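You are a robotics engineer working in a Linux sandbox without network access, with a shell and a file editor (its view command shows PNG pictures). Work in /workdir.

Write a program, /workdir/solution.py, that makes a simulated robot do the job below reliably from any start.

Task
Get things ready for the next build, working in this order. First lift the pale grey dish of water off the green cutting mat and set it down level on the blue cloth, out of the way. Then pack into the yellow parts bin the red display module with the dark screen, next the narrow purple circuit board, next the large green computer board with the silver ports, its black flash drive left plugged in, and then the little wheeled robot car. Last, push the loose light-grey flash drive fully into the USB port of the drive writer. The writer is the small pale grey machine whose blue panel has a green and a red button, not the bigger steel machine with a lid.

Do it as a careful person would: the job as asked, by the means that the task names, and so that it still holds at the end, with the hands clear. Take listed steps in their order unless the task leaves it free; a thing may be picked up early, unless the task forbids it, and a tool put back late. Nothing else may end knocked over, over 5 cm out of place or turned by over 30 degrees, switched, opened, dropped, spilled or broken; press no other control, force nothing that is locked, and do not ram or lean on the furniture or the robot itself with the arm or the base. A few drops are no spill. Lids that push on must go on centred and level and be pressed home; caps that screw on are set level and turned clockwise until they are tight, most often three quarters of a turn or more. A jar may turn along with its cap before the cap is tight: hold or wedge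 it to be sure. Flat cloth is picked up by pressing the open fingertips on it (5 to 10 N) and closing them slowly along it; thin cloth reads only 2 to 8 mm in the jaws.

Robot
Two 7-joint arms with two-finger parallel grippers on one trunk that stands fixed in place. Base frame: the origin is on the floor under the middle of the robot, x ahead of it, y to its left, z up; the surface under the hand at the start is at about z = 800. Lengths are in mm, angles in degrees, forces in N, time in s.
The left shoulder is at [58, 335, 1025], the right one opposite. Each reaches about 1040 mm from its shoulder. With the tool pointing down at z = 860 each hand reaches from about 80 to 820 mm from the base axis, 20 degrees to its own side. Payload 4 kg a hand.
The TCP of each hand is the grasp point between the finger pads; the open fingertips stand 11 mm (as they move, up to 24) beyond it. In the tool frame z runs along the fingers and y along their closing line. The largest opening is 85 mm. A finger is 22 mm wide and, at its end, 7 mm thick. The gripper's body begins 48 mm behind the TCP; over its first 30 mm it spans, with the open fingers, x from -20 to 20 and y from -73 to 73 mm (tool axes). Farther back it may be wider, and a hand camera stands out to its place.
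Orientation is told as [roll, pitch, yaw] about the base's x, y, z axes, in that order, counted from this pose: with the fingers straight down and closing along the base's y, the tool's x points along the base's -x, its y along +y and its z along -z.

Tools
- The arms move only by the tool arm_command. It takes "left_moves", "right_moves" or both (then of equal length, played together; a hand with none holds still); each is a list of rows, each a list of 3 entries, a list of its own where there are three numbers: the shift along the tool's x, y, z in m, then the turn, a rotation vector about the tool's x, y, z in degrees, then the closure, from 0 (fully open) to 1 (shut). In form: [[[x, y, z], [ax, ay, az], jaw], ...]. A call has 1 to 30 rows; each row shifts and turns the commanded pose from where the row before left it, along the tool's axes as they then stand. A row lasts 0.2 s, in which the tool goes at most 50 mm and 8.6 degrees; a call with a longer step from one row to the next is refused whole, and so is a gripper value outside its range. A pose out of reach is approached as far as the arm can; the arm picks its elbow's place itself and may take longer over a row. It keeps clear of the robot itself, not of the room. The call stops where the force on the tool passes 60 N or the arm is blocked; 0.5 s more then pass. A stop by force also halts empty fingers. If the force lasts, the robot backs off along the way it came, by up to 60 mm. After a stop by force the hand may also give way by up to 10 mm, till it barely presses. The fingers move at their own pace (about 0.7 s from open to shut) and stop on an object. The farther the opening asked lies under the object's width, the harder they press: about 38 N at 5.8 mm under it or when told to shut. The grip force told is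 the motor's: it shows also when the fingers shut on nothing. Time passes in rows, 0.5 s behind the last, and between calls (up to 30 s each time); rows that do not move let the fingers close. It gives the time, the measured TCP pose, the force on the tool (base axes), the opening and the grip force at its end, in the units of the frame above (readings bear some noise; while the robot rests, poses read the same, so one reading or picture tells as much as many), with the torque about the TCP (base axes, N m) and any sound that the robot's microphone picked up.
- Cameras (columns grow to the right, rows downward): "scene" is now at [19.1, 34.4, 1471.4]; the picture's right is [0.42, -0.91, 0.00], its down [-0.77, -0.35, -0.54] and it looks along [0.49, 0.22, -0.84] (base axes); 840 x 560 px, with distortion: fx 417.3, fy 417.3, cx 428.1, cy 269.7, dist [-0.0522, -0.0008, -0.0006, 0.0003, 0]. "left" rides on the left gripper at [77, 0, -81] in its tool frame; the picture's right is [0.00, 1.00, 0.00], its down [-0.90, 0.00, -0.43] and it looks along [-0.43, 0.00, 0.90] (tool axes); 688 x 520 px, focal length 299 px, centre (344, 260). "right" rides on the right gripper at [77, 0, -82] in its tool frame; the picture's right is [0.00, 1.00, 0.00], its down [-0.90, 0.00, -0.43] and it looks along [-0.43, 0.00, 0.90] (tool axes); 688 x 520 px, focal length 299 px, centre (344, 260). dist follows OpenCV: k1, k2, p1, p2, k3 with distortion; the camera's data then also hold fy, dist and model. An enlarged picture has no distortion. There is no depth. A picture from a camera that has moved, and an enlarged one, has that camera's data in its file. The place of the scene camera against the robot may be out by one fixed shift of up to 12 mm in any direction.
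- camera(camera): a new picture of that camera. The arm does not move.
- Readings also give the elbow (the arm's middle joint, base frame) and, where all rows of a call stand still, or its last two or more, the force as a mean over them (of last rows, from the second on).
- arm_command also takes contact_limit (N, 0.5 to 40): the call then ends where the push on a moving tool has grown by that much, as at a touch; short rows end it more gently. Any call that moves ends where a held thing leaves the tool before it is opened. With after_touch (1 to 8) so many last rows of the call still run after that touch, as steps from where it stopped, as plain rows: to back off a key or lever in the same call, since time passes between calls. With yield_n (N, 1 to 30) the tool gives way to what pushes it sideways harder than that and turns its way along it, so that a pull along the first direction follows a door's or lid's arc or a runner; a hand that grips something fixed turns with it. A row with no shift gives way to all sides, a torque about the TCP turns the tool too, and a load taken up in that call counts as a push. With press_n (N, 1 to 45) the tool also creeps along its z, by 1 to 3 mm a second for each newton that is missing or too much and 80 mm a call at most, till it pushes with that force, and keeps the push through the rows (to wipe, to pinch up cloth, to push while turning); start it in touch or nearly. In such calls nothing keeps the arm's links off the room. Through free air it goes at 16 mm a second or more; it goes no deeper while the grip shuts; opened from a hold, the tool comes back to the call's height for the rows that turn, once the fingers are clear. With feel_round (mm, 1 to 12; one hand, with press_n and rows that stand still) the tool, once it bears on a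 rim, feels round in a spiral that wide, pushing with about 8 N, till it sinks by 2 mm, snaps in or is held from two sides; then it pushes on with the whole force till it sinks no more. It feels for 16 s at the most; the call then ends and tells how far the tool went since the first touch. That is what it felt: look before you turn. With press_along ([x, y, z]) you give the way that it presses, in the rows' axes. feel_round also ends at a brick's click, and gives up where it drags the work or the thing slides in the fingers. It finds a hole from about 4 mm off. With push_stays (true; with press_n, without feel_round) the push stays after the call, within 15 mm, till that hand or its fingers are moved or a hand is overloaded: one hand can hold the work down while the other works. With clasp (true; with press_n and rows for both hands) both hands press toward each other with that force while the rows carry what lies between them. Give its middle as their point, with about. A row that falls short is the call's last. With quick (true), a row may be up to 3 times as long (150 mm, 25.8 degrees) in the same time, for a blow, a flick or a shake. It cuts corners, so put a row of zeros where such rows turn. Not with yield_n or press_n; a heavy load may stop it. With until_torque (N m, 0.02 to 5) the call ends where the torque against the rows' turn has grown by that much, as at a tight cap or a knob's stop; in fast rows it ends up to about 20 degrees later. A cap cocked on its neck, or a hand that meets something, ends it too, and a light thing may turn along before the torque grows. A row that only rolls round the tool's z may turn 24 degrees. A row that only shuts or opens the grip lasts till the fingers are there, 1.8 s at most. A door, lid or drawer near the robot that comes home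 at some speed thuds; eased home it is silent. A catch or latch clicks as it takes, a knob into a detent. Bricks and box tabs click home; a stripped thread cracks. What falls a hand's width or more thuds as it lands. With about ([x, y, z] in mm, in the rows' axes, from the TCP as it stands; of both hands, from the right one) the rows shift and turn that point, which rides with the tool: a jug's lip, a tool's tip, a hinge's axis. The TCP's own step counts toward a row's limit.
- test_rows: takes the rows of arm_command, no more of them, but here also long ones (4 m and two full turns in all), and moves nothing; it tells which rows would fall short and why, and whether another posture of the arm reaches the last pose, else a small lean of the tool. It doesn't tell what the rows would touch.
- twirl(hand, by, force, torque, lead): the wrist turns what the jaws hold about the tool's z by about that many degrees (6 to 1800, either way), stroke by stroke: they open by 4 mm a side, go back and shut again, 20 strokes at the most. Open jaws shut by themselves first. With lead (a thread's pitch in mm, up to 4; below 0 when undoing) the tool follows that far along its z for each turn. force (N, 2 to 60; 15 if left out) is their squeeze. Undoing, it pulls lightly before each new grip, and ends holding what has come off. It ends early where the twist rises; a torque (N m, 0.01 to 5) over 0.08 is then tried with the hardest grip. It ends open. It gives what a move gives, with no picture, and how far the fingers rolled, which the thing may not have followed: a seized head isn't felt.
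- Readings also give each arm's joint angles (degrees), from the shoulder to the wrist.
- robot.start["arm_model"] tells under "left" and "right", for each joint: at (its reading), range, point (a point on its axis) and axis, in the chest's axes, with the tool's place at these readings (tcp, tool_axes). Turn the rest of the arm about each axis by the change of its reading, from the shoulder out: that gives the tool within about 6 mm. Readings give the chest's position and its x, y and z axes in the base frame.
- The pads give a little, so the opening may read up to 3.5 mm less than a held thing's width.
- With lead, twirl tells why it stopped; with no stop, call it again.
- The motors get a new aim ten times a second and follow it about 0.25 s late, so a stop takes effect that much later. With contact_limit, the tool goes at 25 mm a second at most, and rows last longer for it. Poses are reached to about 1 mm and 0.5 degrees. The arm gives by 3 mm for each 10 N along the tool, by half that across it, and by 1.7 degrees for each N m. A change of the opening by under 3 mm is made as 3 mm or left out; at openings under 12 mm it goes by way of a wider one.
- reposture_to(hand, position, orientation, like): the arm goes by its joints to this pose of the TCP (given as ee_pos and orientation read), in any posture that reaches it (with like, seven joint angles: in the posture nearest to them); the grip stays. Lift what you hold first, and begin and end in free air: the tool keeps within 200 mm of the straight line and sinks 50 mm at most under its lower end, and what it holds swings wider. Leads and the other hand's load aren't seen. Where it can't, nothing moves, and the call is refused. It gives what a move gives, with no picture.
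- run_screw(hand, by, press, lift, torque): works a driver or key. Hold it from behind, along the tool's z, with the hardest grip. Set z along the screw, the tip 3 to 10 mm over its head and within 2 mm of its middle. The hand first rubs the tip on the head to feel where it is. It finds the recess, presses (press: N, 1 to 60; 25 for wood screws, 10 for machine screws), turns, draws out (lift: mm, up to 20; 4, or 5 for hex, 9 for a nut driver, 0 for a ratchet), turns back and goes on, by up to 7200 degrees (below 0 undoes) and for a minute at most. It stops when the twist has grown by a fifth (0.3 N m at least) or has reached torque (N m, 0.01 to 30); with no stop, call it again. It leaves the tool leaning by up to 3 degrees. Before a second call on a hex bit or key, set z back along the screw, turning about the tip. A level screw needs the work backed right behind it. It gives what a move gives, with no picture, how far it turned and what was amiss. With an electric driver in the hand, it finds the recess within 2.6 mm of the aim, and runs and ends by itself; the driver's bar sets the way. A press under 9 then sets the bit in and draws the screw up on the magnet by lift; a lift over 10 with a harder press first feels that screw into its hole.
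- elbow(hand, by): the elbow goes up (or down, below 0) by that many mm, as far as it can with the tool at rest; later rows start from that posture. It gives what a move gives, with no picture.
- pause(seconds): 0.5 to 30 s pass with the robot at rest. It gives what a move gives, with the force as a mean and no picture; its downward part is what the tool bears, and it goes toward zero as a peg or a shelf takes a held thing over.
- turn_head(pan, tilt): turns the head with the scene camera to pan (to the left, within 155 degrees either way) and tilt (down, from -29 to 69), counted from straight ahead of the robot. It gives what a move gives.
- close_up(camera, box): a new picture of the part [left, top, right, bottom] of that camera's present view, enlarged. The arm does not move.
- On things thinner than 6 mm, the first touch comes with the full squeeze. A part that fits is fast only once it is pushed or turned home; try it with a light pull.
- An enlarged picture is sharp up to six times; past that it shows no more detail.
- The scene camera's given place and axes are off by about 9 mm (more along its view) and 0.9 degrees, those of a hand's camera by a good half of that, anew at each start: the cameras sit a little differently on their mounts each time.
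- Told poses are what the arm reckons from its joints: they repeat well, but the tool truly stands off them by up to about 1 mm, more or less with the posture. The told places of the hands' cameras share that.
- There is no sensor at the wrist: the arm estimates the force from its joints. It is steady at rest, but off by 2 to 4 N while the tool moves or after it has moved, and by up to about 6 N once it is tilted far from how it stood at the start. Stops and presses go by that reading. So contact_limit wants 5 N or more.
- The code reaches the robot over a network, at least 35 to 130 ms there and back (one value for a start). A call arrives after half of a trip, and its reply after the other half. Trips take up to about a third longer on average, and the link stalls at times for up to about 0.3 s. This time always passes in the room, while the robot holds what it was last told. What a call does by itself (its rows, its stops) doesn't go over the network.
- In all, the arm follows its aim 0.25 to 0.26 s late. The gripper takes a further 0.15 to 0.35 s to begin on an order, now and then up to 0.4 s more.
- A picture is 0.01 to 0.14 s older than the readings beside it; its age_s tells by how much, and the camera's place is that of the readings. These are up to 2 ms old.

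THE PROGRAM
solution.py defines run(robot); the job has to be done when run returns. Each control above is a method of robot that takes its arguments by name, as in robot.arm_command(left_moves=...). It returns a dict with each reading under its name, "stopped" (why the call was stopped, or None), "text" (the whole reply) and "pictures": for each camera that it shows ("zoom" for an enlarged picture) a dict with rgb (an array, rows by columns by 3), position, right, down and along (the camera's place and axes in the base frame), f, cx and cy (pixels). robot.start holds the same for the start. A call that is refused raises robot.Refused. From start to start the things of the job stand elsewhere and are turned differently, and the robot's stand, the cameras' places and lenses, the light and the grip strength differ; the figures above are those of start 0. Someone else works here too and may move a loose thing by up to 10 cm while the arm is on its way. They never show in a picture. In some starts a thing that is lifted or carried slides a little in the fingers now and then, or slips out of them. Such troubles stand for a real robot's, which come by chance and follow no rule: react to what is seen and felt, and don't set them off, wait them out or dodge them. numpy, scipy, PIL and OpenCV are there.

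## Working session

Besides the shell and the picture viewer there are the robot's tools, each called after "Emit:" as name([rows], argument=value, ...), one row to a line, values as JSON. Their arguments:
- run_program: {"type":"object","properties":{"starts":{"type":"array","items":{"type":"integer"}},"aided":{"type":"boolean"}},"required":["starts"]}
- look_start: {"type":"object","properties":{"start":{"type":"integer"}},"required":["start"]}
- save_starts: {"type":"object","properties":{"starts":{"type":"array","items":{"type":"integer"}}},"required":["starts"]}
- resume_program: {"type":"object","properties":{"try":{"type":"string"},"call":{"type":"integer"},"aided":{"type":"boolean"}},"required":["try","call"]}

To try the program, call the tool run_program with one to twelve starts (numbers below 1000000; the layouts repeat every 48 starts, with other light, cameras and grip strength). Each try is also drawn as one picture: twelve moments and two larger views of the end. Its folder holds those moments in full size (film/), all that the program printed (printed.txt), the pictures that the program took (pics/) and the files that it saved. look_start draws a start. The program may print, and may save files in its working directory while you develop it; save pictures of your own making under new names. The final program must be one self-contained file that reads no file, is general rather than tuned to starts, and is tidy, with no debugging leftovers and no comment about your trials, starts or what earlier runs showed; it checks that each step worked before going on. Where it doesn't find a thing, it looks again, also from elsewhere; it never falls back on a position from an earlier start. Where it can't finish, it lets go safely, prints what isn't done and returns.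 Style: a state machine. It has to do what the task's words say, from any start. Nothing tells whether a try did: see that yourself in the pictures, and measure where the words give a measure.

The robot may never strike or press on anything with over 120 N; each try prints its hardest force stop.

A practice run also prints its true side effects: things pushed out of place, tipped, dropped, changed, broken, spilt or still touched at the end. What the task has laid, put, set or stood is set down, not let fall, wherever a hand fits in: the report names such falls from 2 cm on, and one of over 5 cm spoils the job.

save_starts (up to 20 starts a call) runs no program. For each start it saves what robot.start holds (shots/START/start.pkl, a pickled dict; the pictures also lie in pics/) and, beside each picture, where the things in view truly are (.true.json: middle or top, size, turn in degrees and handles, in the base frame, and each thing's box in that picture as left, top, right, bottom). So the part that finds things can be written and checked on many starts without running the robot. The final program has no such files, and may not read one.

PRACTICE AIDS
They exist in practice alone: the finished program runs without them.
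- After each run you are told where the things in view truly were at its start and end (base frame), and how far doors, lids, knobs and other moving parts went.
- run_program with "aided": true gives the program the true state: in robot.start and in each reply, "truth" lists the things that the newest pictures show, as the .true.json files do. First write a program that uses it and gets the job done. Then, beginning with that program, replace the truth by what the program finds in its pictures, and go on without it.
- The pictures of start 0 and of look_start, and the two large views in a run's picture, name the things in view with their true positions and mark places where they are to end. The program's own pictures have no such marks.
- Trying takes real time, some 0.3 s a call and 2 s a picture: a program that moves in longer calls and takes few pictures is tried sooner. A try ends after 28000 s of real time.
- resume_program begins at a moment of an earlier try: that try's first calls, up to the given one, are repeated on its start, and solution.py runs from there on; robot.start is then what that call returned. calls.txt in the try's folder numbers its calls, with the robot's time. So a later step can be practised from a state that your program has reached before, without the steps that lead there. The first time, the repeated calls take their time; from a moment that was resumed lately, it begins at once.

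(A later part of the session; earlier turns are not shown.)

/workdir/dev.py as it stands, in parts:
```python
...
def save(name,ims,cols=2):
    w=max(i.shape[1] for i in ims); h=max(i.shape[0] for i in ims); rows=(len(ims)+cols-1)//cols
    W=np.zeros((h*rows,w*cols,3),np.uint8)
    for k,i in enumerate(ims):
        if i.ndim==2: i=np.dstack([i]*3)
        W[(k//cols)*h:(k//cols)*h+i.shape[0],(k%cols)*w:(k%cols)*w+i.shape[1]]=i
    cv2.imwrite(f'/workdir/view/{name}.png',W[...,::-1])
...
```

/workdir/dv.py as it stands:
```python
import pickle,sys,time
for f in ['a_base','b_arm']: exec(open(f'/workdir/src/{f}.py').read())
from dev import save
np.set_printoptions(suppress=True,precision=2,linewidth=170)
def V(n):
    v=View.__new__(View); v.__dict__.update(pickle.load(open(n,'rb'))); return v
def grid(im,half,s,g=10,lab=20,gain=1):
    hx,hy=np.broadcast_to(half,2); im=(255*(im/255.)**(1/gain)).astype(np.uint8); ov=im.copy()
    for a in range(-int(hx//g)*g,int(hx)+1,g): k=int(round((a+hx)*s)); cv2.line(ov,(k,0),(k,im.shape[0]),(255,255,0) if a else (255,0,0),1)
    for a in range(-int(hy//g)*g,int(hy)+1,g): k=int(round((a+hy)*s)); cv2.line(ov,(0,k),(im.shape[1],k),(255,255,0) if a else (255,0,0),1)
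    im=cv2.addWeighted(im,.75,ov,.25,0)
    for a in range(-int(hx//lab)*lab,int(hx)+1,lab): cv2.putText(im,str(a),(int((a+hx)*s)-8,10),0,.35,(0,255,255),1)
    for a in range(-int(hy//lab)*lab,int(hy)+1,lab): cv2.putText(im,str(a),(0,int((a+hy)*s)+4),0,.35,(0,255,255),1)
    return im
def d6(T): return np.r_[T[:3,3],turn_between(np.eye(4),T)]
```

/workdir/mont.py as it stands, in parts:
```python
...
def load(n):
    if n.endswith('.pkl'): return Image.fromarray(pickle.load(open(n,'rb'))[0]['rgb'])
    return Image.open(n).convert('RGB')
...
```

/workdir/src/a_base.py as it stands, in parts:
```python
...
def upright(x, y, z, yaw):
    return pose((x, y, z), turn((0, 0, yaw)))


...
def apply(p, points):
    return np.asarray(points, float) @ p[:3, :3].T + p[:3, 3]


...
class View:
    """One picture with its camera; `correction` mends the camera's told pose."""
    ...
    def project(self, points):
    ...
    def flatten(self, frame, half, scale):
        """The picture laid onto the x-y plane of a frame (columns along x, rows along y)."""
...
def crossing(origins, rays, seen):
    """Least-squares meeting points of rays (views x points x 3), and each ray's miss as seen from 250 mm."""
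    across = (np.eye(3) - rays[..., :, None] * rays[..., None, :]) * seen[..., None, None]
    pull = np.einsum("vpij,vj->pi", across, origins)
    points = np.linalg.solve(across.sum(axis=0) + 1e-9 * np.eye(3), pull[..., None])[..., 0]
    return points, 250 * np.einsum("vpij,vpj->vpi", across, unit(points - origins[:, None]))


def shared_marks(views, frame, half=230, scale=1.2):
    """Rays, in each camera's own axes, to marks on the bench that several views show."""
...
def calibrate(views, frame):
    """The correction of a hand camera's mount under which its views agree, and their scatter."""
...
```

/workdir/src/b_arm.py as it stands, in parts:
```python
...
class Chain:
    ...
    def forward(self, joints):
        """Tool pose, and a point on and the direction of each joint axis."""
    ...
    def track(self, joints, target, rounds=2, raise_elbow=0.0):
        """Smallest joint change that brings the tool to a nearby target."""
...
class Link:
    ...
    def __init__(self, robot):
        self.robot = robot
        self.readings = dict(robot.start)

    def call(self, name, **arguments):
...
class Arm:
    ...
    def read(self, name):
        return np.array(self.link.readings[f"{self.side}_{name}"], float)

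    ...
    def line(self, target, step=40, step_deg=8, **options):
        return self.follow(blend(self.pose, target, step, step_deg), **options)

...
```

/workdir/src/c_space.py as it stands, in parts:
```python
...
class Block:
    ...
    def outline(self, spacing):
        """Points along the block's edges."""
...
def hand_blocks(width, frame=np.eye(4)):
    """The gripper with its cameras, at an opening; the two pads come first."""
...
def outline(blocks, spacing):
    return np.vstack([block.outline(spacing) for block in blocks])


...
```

Emit:
run_program(starts=[5,9], aided=true)

```text
start 5: the program crashed; ended at 13 s after 3 calls; force stops 0; side effects: none; picture: runs/008_start5/film.png
truly, at the start (base frame, mm): water dish middle [470.0, 145.0, 819.0], turned 0.0 degrees; screen cloth middle [277.0, 298.0, 801.0], its own corners [[161.0, 407.0, 801.0], [167.0, 189.0, 802.0], [387.0, 194.0, 801.0], [381.0, 411.0, 801.0]], 100% lying open; display module middle [586.0, -7.0, 809.0], turned -78.0 degrees; board bin top [290.0, -199.0, 804.0], turned -6.0 degrees; microcontroller board middle [539.0, -2.0, 814.0], turned -79.0 degrees; single-board computer middle [518.0, -64.0, 816.0], turned 62.0 degrees; robot car middle [601.0, 154.0, 818.0], turned -82.0 degrees; flash drive writer middle [855.0, 13.0, 839.0], turned -99.0 degrees; left robot wheel middle [540.0, 174.0, 822.0], turned to -0.0 degrees (shut 0.0, open 360.0); servo motor middle [445.0, 285.0, 813.0], turned -55.0 degrees; relay middle [515.0, 285.0, 809.0], turned -80.0 degrees; robot power switch middle [590.0, 205.0, 828.0], slid to 0.0 (shut 0.0, open 8.0); vice screw middle [470.0, 351.0, 822.0], turned to 0.0 degrees (shut 0.0, open 1800.0); motor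 driver module middle [609.0, 118.0, 832.0], turned -82.0 degrees; parts bin middle [290.0, -199.0, 862.0], turned -6.0 degrees; vice jaw middle [470.0, 393.0, 826.0], slid to 0.0 (shut 0.0, open 30.0)
truly, at the end (base frame, mm): water dish middle [470.0, 145.0, 819.0], turned 0.0 degrees; screen cloth middle [277.0, 298.0, 801.0], its own corners [[161.0, 407.0, 801.0], [167.0, 189.0, 802.0], [387.0, 194.0, 801.0], [381.0, 411.0, 801.0]], 100% lying open; display module middle [586.0, -7.0, 809.0], turned -78.0 degrees; board bin top [290.0, -199.0, 804.0], turned -6.0 degrees; microcontroller board middle [539.0, -2.0, 814.0], turned -79.0 degrees; single-board computer middle [518.0, -64.0, 816.0], turned 62.0 degrees; robot car middle [601.0, 154.0, 818.0], turned -82.0 degrees; flash drive writer middle [855.0, 13.0, 839.0], turned -99.0 degrees; meter probe middle [422.0, -438.0, 805.0], turned -90.0 degrees; lithium cell middle [480.0, -530.0, 812.0], turned -90.0 degrees; lithium cell middle [480.0, -564.0, 812.0], turned -90.0 degrees; lithium cell middle [480.0, -598.0, 812.0], turned -90.0 degrees; meter probe middle [452.0, -438.0, 805.0], turned -90.0 degrees; cell tray middle [480.0, -565.0, 805.0], turned -90.0 degrees; board brush middle [470.0, -665.0, 817.0], turned -10.0 degrees; vice jaw middle [470.0, 393.0, 826.0], slid to 0.0 (shut 0.0, open 30.0)
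truly, parts that move: left robot wheel turns from 0 (shut) to 360 (open) degrees: -0 at the start, -0 to -0 on the way, -0 at the end; robot power switch slides from 0 (shut) to 8 (open) mm: 0 at the start, 0 to 0 on the way, 0 at the end; vice screw turns from 0 (shut) to 1800 (open) degrees: 0 at the start, 0 to 0 on the way, 0 at the end; vice jaw slides from 0 (shut) to 30 (open) mm: 0 at the start, 0 to 0 on the way, 0 at the end; multimeter dial turns from 0 (shut) to 120 (open) degrees: 0 at the start, 0 to 0 on the way, 0 at the end
Traceback (most recent call last):
  File "solution.py", line 552, in run
    sc=Camera(link,'scene'); keep('scene',sc.picture())
  File "solution.py", line 287, in __init__
    self.last = View(link.readings["pictures"][name])
                     ~~~~~~~~~~~~~~~~~~~~~~~~~^^^^^^
KeyError: 'scene'

start 9: the program crashed; ended at 13 s after 3 calls; force stops 0; side effects: none; picture: runs/008_start9/film.png
truly, at the start (base frame, mm): water dish middle [520.0, 245.0, 819.0], turned 0.0 degrees; screen cloth middle [327.0, 398.0, 801.0], its own corners [[211.0, 507.0, 801.0], [217.0, 289.0, 802.0], [437.0, 294.0, 801.0], [431.0, 511.0, 801.0]], 100% lying open; display module middle [636.0, 93.0, 809.0], turned -78.0 degrees; board bin top [273.0, -119.0, 804.0], turned 168.0 degrees; microcontroller board middle [589.0, 98.0, 814.0], turned -79.0 degrees; single-board computer middle [568.0, 36.0, 816.0], turned 62.0 degrees; robot car middle [660.0, 225.0, 818.0], turned -93.0 degrees; flash drive writer middle [891.0, 0.0, 839.0], turned -90.0 degrees; multimeter dial middle [527.0, -200.0, 839.0], turned to 0.0 degrees (shut 0.0, open 120.0); probe lead middle [472.0, -195.0, 815.0]; multimeter middle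 [539.0, -200.0, 820.0], turned -90.0 degrees; parts bin middle [273.0, -119.0, 862.0], turned 168.0 degrees; ultrasonic distance sensor middle [598.0, -31.0, 818.0], turned -79.0 degrees; small lithium cell middle [585.0, -72.0, 805.0], turned -86.0 degrees; charger module middle [619.0, -59.0, 808.0], turned -108.0 degrees; flash drive middle [617.0, 11.0, 822.0], turned 62.0 degrees
truly, at the end (base frame, mm): water dish middle [520.0, 245.0, 819.0], turned 0.0 degrees; screen cloth middle [327.0, 398.0, 801.0], its own corners [[211.0, 507.0, 801.0], [217.0, 289.0, 802.0], [437.0, 294.0, 801.0], [431.0, 511.0, 801.0]], 100% lying open; display module middle [636.0, 93.0, 809.0], turned -78.0 degrees; board bin top [273.0, -119.0, 804.0], turned 168.0 degrees; microcontroller board middle [589.0, 98.0, 814.0], turned -79.0 degrees; single-board computer middle [568.0, 36.0, 816.0], turned 62.0 degrees; robot car middle [660.0, 225.0, 818.0], turned -93.0 degrees; flash drive writer middle [891.0, 0.0, 839.0], turned -90.0 degrees; vice jaw middle [520.0, 493.0, 826.0], slid to 0.0 (shut 0.0, open 30.0); board brush middle [520.0, -565.0, 817.0], turned -10.0 degrees; board vice middle [520.0, 520.0, 820.0], turned -90.0 degrees; vice screw middle [520.0, 451.0, 822.0], turned to 0.0 degrees (shut 0.0, open 1800.0); sponge middle [515.0, -645.0, 816.0]; lithium cell middle [530.0, -498.0, 812.0], turned -90.0 degrees; lithium cell middle [530.0, -464.0, 812.0], turned -90.0 degrees; servo motor middle [495.0, 385.0, 813.0], turned -55.0 degrees
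truly, parts that move: multimeter dial turns from 0 (shut) to 120 (open) degrees: 0 at the start, 0 to 0 on the way, 0 at the end; vice jaw slides from 0 (shut) to 30 (open) mm: 0 at the start, 0 to 0 on the way, 0 at the end; vice screw turns from 0 (shut) to 1800 (open) degrees: 0 at the start, 0 to 0 on the way, 0 at the end
Traceback (most recent call last):
  File "solution.py", line 552, in run
    sc=Camera(link,'scene'); keep('scene',sc.picture())
  File "solution.py", line 287, in __init__
    self.last = View(link.readings["pictures"][name])
                     ~~~~~~~~~~~~~~~~~~~~~~~~~^^^^^^
KeyError: 'scene'
```

```bash
cd /workdir; python3 - <<'E'
s=open('src/b_arm.py').read()
s=s.replace('''View(link.readings["pictures"][name])''','''View(link.start["pictures"][name])''')
s=s.replace('''        self.robot = robot
        self.readings = dict(robot.start)''','''        self.robot = robot
        self.start = robot.start
        self.readings = dict(robot.start)''')
open('src/b_arm.py','w').write(s)
E
cat src/a_base.py src/b_arm.py src/c_space.py src/x5.py > solution.py
cat > mock.py <<'E'
"""kinematic stand-in for the robot, to catch slips of the pen and to test planning"""
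import pickle,json,numpy as np
def make(ns,s):
    Chain,pose,turn,Rotation,FD=ns['Chain'],ns['pose'],ns['turn'],ns['Rotation'],ns['FINGERS_DOWN']
    st=pickle.load(open(f'/workdir/shots/{s}/start.pkl','rb')); T={}
    for c in ['scene','left','right']:
        for t in json.load(open(f'/workdir/shots/{s}/pics/000_{c}.true.json'))['things']: T[t['name']]=t
    st['truth']=list(T.values())
    class R:
        class Refused(Exception): pass
        start=st
        def __init__(m):
            ch=pose(st['chest position'],np.array(st['chest axes']).T)
            m.c={h:Chain(st['arm_model'][h],ch) for h in ('left','right')}; m.q={h:np.array(st[h+'_joint angles']) for h in m.c}; m.w={h:85. for h in m.c}; m.rep=0; m.rows=0
        def out(m,pics={}):
            d=dict(stopped=None,text='',pictures=pics)
            for h in m.c:
                t,p,_=m.c[h].forward(m.q[h]); d[h+'_ee_pos']=t[:3,3]; d[h+'_orientation']=Rotation.from_matrix(t[:3,:3]@FD).as_euler('xyz',degrees=True)
                d[h+'_joint angles']=m.q[h]; d[h+'_gripper_width']=m.w[h]; d[h+'_contact_force']=np.zeros(3); d[h+'_elbow']=p[3]
            return d
        def arm_command(m,left_moves=None,right_moves=None,**k):
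            for h,rows in (('left',left_moves),('right',right_moves)):
                if not rows: continue
                assert len(rows)<=30; t=m.c[h].forward(m.q[h])[0]
                for a,b,j in rows:
                    assert np.linalg.norm(a)<=.05 and np.linalg.norm(b)<=8.6,(a,b)
                    t=t@pose(np.array(a)*1000,turn(b)); m.q[h]=np.clip(m.c[h].track(m.q[h],t,3),*m.c[h].limits.T); m.w[h]=85*(1-j); m.rows+=1
            return m.out()
        def reposture_to(m,hand,position,orientation,like): m.q[hand]=np.array(like); m.rep+=1; return m.out()
        def camera(m,camera): return m.out({camera:st['pictures'][camera]})
        def close_up(m,camera,box): return m.out({'zoom':st['pictures'][camera]})
        def turn_head(m,**k): return m.out()
        def pause(m,**k): return m.out()
        def test_rows(m,**k): return m.out()
    return R()
E
mkdir -p /tmp/m; cd /tmp/m; time python3 -c "
import sys; sys.path.insert(0,'/workdir'); import mock
ns={}; exec(open('/workdir/solution.py').read(),ns)
r=mock.make(ns,5); ns['run'](r); print(r.rep,r.rows)"; grep -v -E "^(step|line)" log.txt | cut -c1-110
```

```text
0 655
left [ 0. -0. -0.] [ 21.4435799   28.46399909 -37.91428939  87.64943437  38.17496146
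  62.02578365 -70.41398578] 0.0
left [0. 0. 0.] [  1.36571138  10.79692183 -43.44261988  91.08066553  22.78843143
  67.53855605 -49.65588361] 0.0
left [-0. -0. -0.] [ 21.69210543  35.31516236 -51.10492999  94.13522263  51.88147475
  63.48916965 -10.24655285] 0.0
left [0. 0. 0.] [-31.85330779  20.70729835 -79.91370599 117.91787416  35.9016875
  26.39076255  11.1014488 ] 0.0
left [-0. -0.  0.] [  47.06131033   27.66176978  -24.33723916   99.9265952    62.36778829
   56.08270179 -105.41761954] 0.0
left [-0.  0. -0.] [  49.00568067   31.34243362  -13.62132744   87.53235976   38.4155679
   72.83424842 -156.42317076] 0.0
left [-0.  0.  0.] [  28.08088912    8.91129977  -19.77126528   99.84394238   15.82838699
   62.33691432 -133.60053779] 0.0
left [ 0. -0.  0.] [ 21.84644991  36.26016337 -32.07343959  83.68011376  27.76810393
  61.70084206 -60.57840494] 0.0
car 3
dish 3
disp 3
writer 2
right [ 0.  0. -0.] [ 36.64880394  24.41784697 -13.8462594   88.27420288  24.80921013
  56.73963725 -60.3411965 ] 0.0
right [ 0. -0.  0.] [ 24.82443504   7.79159423 -14.63612195  91.78393373  15.84157461
  65.65861256 -43.7005224 ] 0.0
right [-0.  0. -0.] [ 35.44047593  28.4639807  -27.08255475  94.72541047  37.22430486
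  54.4053677    0.67815194] 0.0
right [ 0. -0.  0.] [-16.10540882   9.38221929 -53.3991518  118.30758529  -3.29171287
  22.12095449  48.06561596] 0.0
right [-0.  0.  0.] [ 65.36427555  25.28951064   1.79566035 100.62916563  50.91437292
  46.82076796 -97.63774777] 0.0
right [-0. -0. -0.] [  66.08278942   30.62094176   13.07138601   88.09048273   25.47287547
   66.73413409 -145.81347789] 0.0
right [-0. -0.  0.] [  53.63718768    7.81860302    9.78002347  100.49706667   10.31903762
   61.30836083 -128.18771825] 0.0
right [0. 0. 0.] [ 37.74453866  32.37932086  -5.07680623  84.43930903   9.53298648
  57.64604239 -46.5916336 ] 0.0
mcu 3
sbc 3
drive 3
bin 3

real	0m2.744s
user	0m2.844s
sys	0m0.080s
```

Emit:
run_program(starts=[5], aided=true)

```text
start 5: the program ran to its end; ended at 186 s after 109 calls; force stops 0; side effects: none; picture: runs/009_start5/film.png
truly, at the start (base frame, mm): water dish middle [470.0, 145.0, 819.0], turned 0.0 degrees; screen cloth middle [277.0, 298.0, 801.0], its own corners [[161.0, 407.0, 801.0], [167.0, 189.0, 802.0], [387.0, 194.0, 801.0], [381.0, 411.0, 801.0]], 100% lying open; display module middle [586.0, -7.0, 809.0], turned -78.0 degrees; board bin top [290.0, -199.0, 804.0], turned -6.0 degrees; microcontroller board middle [539.0, -2.0, 814.0], turned -79.0 degrees; single-board computer middle [518.0, -64.0, 816.0], turned 62.0 degrees; robot car middle [601.0, 154.0, 818.0], turned -82.0 degrees; flash drive writer middle [855.0, 13.0, 839.0], turned -99.0 degrees; left robot wheel middle [540.0, 174.0, 822.0], turned to -0.0 degrees (shut 0.0, open 360.0); servo motor middle [445.0, 285.0, 813.0], turned -55.0 degrees; relay middle [515.0, 285.0, 809.0], turned -80.0 degrees; robot power switch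 middle [590.0, 205.0, 828.0], slid to 0.0 (shut 0.0, open 8.0); vice screw middle [470.0, 351.0, 822.0], turned to 0.0 degrees (shut 0.0, open 1800.0); motor driver module middle [609.0, 118.0, 832.0], turned -82.0 degrees; parts bin middle [290.0, -199.0, 862.0], turned -6.0 degrees; vice jaw middle [470.0, 393.0, 826.0], slid to 0.0 (shut 0.0, open 30.0)
truly, at the end (base frame, mm): water dish middle [470.0, 145.0, 819.0], turned 0.0 degrees; screen cloth middle [277.0, 298.0, 801.0], its own corners [[161.0, 407.0, 801.0], [167.0, 189.0, 802.0], [387.0, 194.0, 801.0], [381.0, 411.0, 801.0]], 100% lying open; display module middle [586.0, -7.0, 809.0], turned -78.0 degrees; board bin top [290.0, -199.0, 804.0], turned -6.0 degrees; microcontroller board middle [539.0, -2.0, 814.0], turned -79.0 degrees; single-board computer middle [518.0, -64.0, 816.0], turned 62.0 degrees; robot car middle [601.0, 154.0, 818.0], turned -82.0 degrees; flash drive writer middle [855.0, 13.0, 839.0], turned -99.0 degrees; meter probe middle [422.0, -438.0, 805.0], turned -90.0 degrees; lithium cell middle [480.0, -530.0, 812.0], turned -90.0 degrees; lithium cell middle [480.0, -564.0, 812.0], turned -90.0 degrees; lithium cell middle [480.0, -598.0, 812.0], turned -90.0 degrees; meter probe middle [452.0, -438.0, 805.0], turned -90.0 degrees; cell tray middle [480.0, -565.0, 805.0], turned -90.0 degrees; board brush middle [470.0, -665.0, 817.0], turned -10.0 degrees; vice jaw middle [470.0, 393.0, 826.0], slid to 0.0 (shut 0.0, open 30.0)
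truly, parts that move: left robot wheel turns from 0 (shut) to 360 (open) degrees: -0 at the start, -0 to -0 on the way, -0 at the end; robot power switch slides from 0 (shut) to 8 (open) mm: 0 at the start, 0 to 0 on the way, 0 at the end; vice screw turns from 0 (shut) to 1800 (open) degrees: 0 at the start, 0 to 0 on the way, 0 at the end; vice jaw slides from 0 (shut) to 30 (open) mm: 0 at the start, 0 to 0 on the way, 0 at the end; multimeter dial turns from 0 (shut) to 120 (open) degrees: 0 at the start, 0 to 0 on the way, 0 at the end; task lamp arm turns from 0 (shut) to 50 (open) degrees: 0 at the start, 0 to 0 on the way, 0 at the end; right robot wheel turns from 0 (shut) to 360 (open) degrees: -0 at the start, -0 to -0 on the way, -0 at the end; wake key slides from 0 (shut) to 0 (open) mm: -0 at the start, -0 to -0 on the way, -0 at the end
```

```bash
cd /workdir; ls -d runs/*; d=$(ls -d runs/*start5 | tail -1); grep -v -E "^(left|right)" $d/log.txt | cut -c1-330 | head -30; python3 - $d <<'E'
from dv import *
import glob
d=sys.argv[1]
for h in ('left','right'):
    vs=[V(n) for n in sorted(glob.glob(f'{d}/cal_{h}_*.pkl'))]
    fr=upright(500,0,805,0)
    rays,seen=shared_marks(vs,fr)
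    c,sc=calibrate(vs,fr); print(h,seen.sum(1),d6(c),sc)
    for k in range(0,len(vs)): print('   without',k,d6(calibrate(vs[:k]+vs[k+1:],fr)[0]))
E
```

```text
runs/004_start0
runs/005_start0
runs/006_start0
runs/007_start0
runs/007_start1
runs/007_start11
runs/008_start5
runs/008_start9
runs/009_start5
car 3
dish 3
disp 3
writer 2
mcu 3
sbc 3
drive 3
bin 3
step 0 [-0.2 -0.  -0.1] [0. 0. 0.]
step 0.2 [-0.4  0.2 -1. ] [0. 0. 0.]
step 0.2 [-0.5  0.2 -1. ] [0. 0. 0.]
step 0.2 [-0.5  0.2 -1. ] [0. 0. 0.]
step 0.5 [ 0.8 -0.  -1.2] [0. 0. 0.]
step 0.5 [ 0.8 -0.  -1.3] [0. 0. 0.]
step 1 [ 1.8  0.1 -1. ] [0. 0. 0.]
step 0 [ 1.7  0.1 -1. ] [0. 0. 0.]
step 0 [ 1.7  0.1 -1. ] [0. 0. 0.]
step -3 [-0.1 -0.  -1.1] [0. 0. 0.]
step 0 [-0.1 -0.  -1. ] [0. 0. 0.]
step 0 [-0.1 -0.  -1. ] [0. 0. 0.]
line [ 0.  -0.  -0.2] [0. 0. 0.]
line [ 0.  -0.  -0.2] [0. 0. 0.]
line [-0.2  0.1  1.1] [0. 0. 0.]
line [-0.3 -0.1 -0.7] [0. 0. 0.]
left [259 117  79  95 110  99  69 102] [-7.28 -4.99  7.05  0.65 -0.79 -0.05] 0.33411117014171016
   without 0 [-7.16 -5.26  7.33  0.61 -0.77 -0.08]
   without 1 [-7.22 -5.07  7.04  0.63 -0.8  -0.  ]
   without 2 [-7.29 -4.9   7.02  0.66 -0.79 -0.03]
   without 3 [-7.26 -4.72  7.18  0.68 -0.8  -0.01]
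   without 4 [-7.25 -5.06  6.64  0.63 -0.8  -0.09]
   without 5 [-7.06 -5.29  7.28  0.63 -0.81 -0.07]
   without 6 [-7.28 -5.16  7.1   0.62 -0.8  -0.07]
   without 7 [-7.56 -5.39  6.99  0.58 -0.74 -0.08]
right [241 109  63  94 110  84  65 124] [-0.7   1.41 11.73  0.19 -0.13 -0.28] 0.3817791082076369
   without 0 [-0.32  0.82 11.72  0.1  -0.18 -0.1 ]
   without 1 [-0.93  1.11 11.91  0.13 -0.09 -0.39]
   without 2 [-0.69  1.43 11.75  0.19 -0.13 -0.28]
   without 3 [-0.71  1.03 11.77  0.18 -0.12 -0.21]
   without 4 [-0.45  1.39 12.31  0.18 -0.17 -0.27]
   without 5 [-0.69  1.57 11.73  0.21 -0.13 -0.29]
   without 6 [-0.77  1.61 11.61  0.23 -0.12 -0.29]
   without 7 [-0.56  0.72 11.02  0.06 -0.15 -0.23]
```

```bash
cd /workdir
cat >> dv.py <<'E'
import glob
def cals(d,c=(500,0)):
    out={}
    for h in ('left','right'):
        vs=[V(n) for n in sorted(glob.glob(f'{d}/cal_{h}_*.pkl'))]
        out[h]=calibrate(vs,upright(*c,805,0))[0]
    return out
def VC(n,c):
    v=V(n); v.pose=v.told@c; return v
E
python3 - <<'E'
from dv import *
d='runs/009_start5'; C=cals(d); pickle.dump(C,open(d+'/C.pkl','wb'))
ims=[]
for h in C:
    vs=[VC(n,C[h]) for n in sorted(glob.glob(f'{d}/cal_{h}_*.pkl'))]
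    rays,seen=shared_marks(vs,upright(500,0,805,0)); cams=np.array([v.pose for v in vs])
    p,m=crossing(cams[:,:3,3],np.einsum('vij,vpj->vpi',cams[:,:3,:3],rays),seen)
    ok=np.linalg.norm(m,axis=2).max(0)<1; print(h,np.percentile(p[ok,2],[10,25,40,50,60,75,90]))
    T,M,w=pickle.load(open(f'{d}/tool_{h}.pkl','rb')); v=VC(f'{d}/fing_{h}.pkl',C[h])
    im=cv2.resize((255*(v.rgb/255.)**(1/1.8)).astype(np.uint8),None,fx=2,fy=2,interpolation=cv2.INTER_CUBIC)
    for b in hand_blocks(w)[:2]:
        for q in v.project(apply(T,b.outline(1.5))): cv2.circle(im,(int(q[0]*2+.5),int(q[1]*2+.5)),1,(255,255,0),-1)
    ims.append(im[330:780])
save('a',ims,1)
E
```

```text
left [803.71 805.39 811.14 817.91 820.66 824.8  827.58]Traceback (most recent call last):
  File "<stdin>", line 11, in <module>
NameError: name 'hand_blocks' is not defined
```

View /workdir/view/a.png

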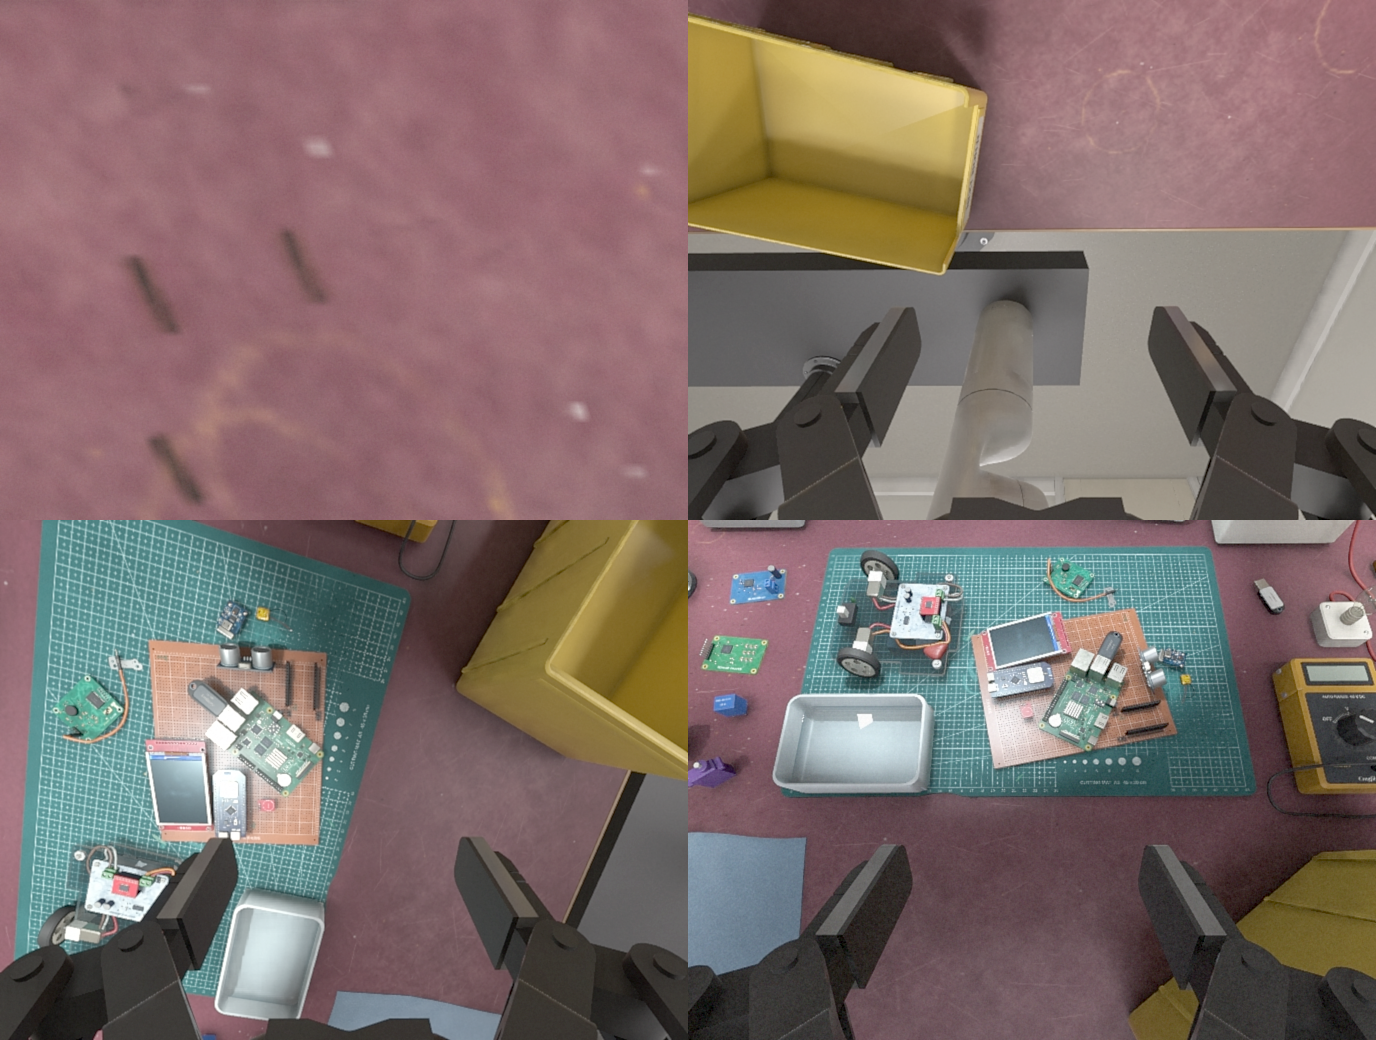

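```bash
cd /workdir; sed -i "s/\['a_base','b_arm'\]/['a_base','b_arm','c_space']/" dv.py; python3 - <<'E'
from dv import *
d='runs/009_start5'; C=pickle.load(open(d+'/C.pkl','rb'))
ims=[]
for h in C:
    T,M,w=pickle.load(open(f'{d}/tool_{h}.pkl','rb')); v=VC(f'{d}/fing_{h}.pkl',C[h])
    im=cv2.resize((255*(v.rgb/255.)**(1/1.8)).astype(np.uint8),None,fx=2,fy=2,interpolation=cv2.INTER_CUBIC)
    pts=[]
    for b in hand_blocks(w)[:2]:
        for q in v.project(apply(T,b.outline(1.5))): cv2.circle(im,(int(q[0]*2+.5),int(q[1]*2+.5)),1,(255,255,0),-1); pts.append(q)
    y=int(np.min(pts,0)[1]*2)-30
    ims.append(im[y:y+330])
save('a',ims,1)
E
```

```text
(no output)
```

View /workdir/view/a.png

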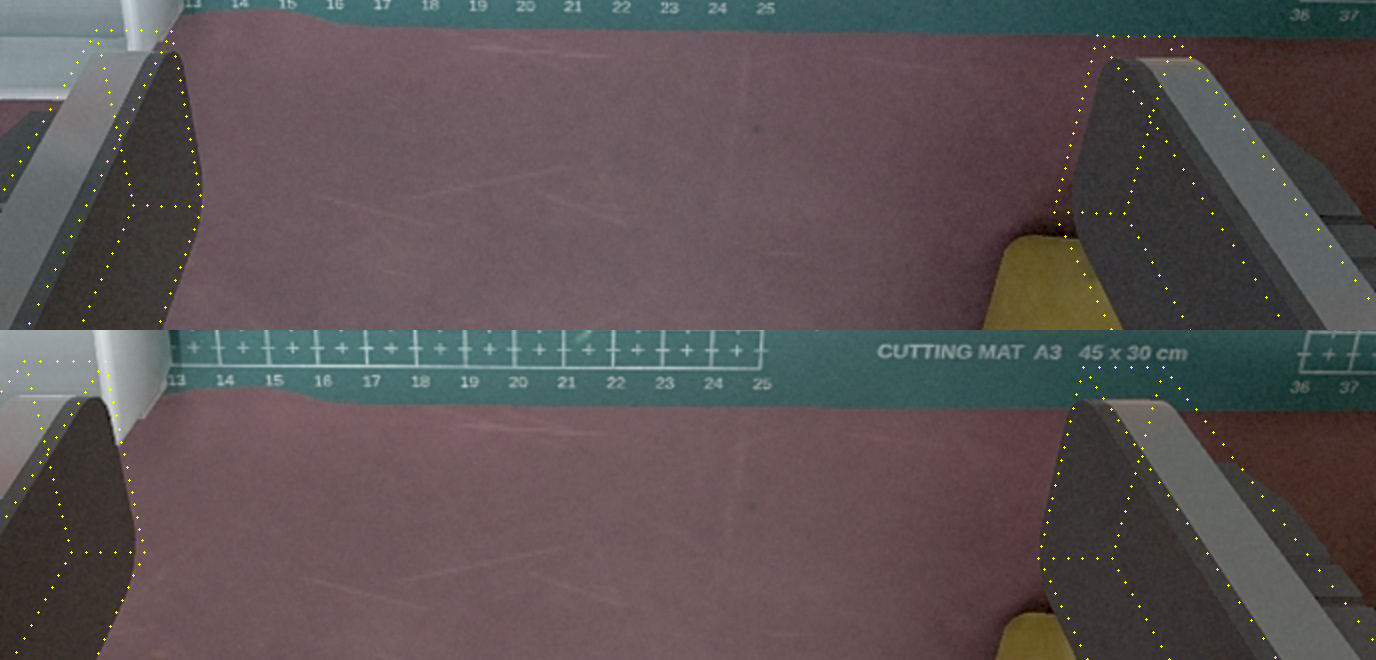

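```bash
cd /workdir; cat >> dv.py <<'E'
def sweep(vs,fr,xy,half,zs):
    best=[]
    for z in zs:
        f=[cv2.cvtColor(v.flatten(fr@pose((*xy,z)),half,4)[0],cv2.COLOR_RGB2GRAY).astype(float) for v in vs]
        f=[a-cv2.GaussianBlur(a,(0,0),5) for a in f]
        best.append(np.mean([np.corrcoef(a.ravel(),b.ravel())[0,1] for a,b in itertools.combinations(f,2)]))
    k=np.argmax(best); return round(float(zs[k]),1),round(float(best[k]),2)
E
python3 - <<'E'
from dv import *
d='runs/009_start5'; C=pickle.load(open(d+'/C.pkl','rb'))
G=lambda n,h:[VC(f,C[h]) for f in sorted(glob.glob(f'{d}/{n}_?.pkl'))]
zs=np.arange(798,845,.25)
car=G('car','left'); fr=upright(601,154,0,-82)
for n,xy,h in [('mat',(-70,70),8),('carrier',(2,0),10),('module',(37,0),7),('motorL',(-28,42),6),('switch',(-52,0),4),('nut',(45,50),4)]: print(n,sweep(car,fr,xy,h,zs))
ims=[grid(car[0].flatten(fr@pose((0,0,z)),78,4.3)[0],78,4.3,gain=1.3) for z in (823.5,815)]
save('a',ims)
E
```

```text
mat (830.2, nan)
carrier (820.5, 0.78)
module (830.0, 0.6)
motorL (824.2, 0.88)
switch (830.2, 0.89)
nut (815.2, 0.73)
numpy/lib/_function_base_impl.py:3065: RuntimeWarning: invalid value encountered in divide
  c /= stddev[:, None]
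numpy/lib/_function_base_impl.py:3066: RuntimeWarning: invalid value encountered in divide
  c /= stddev[None, :]
```

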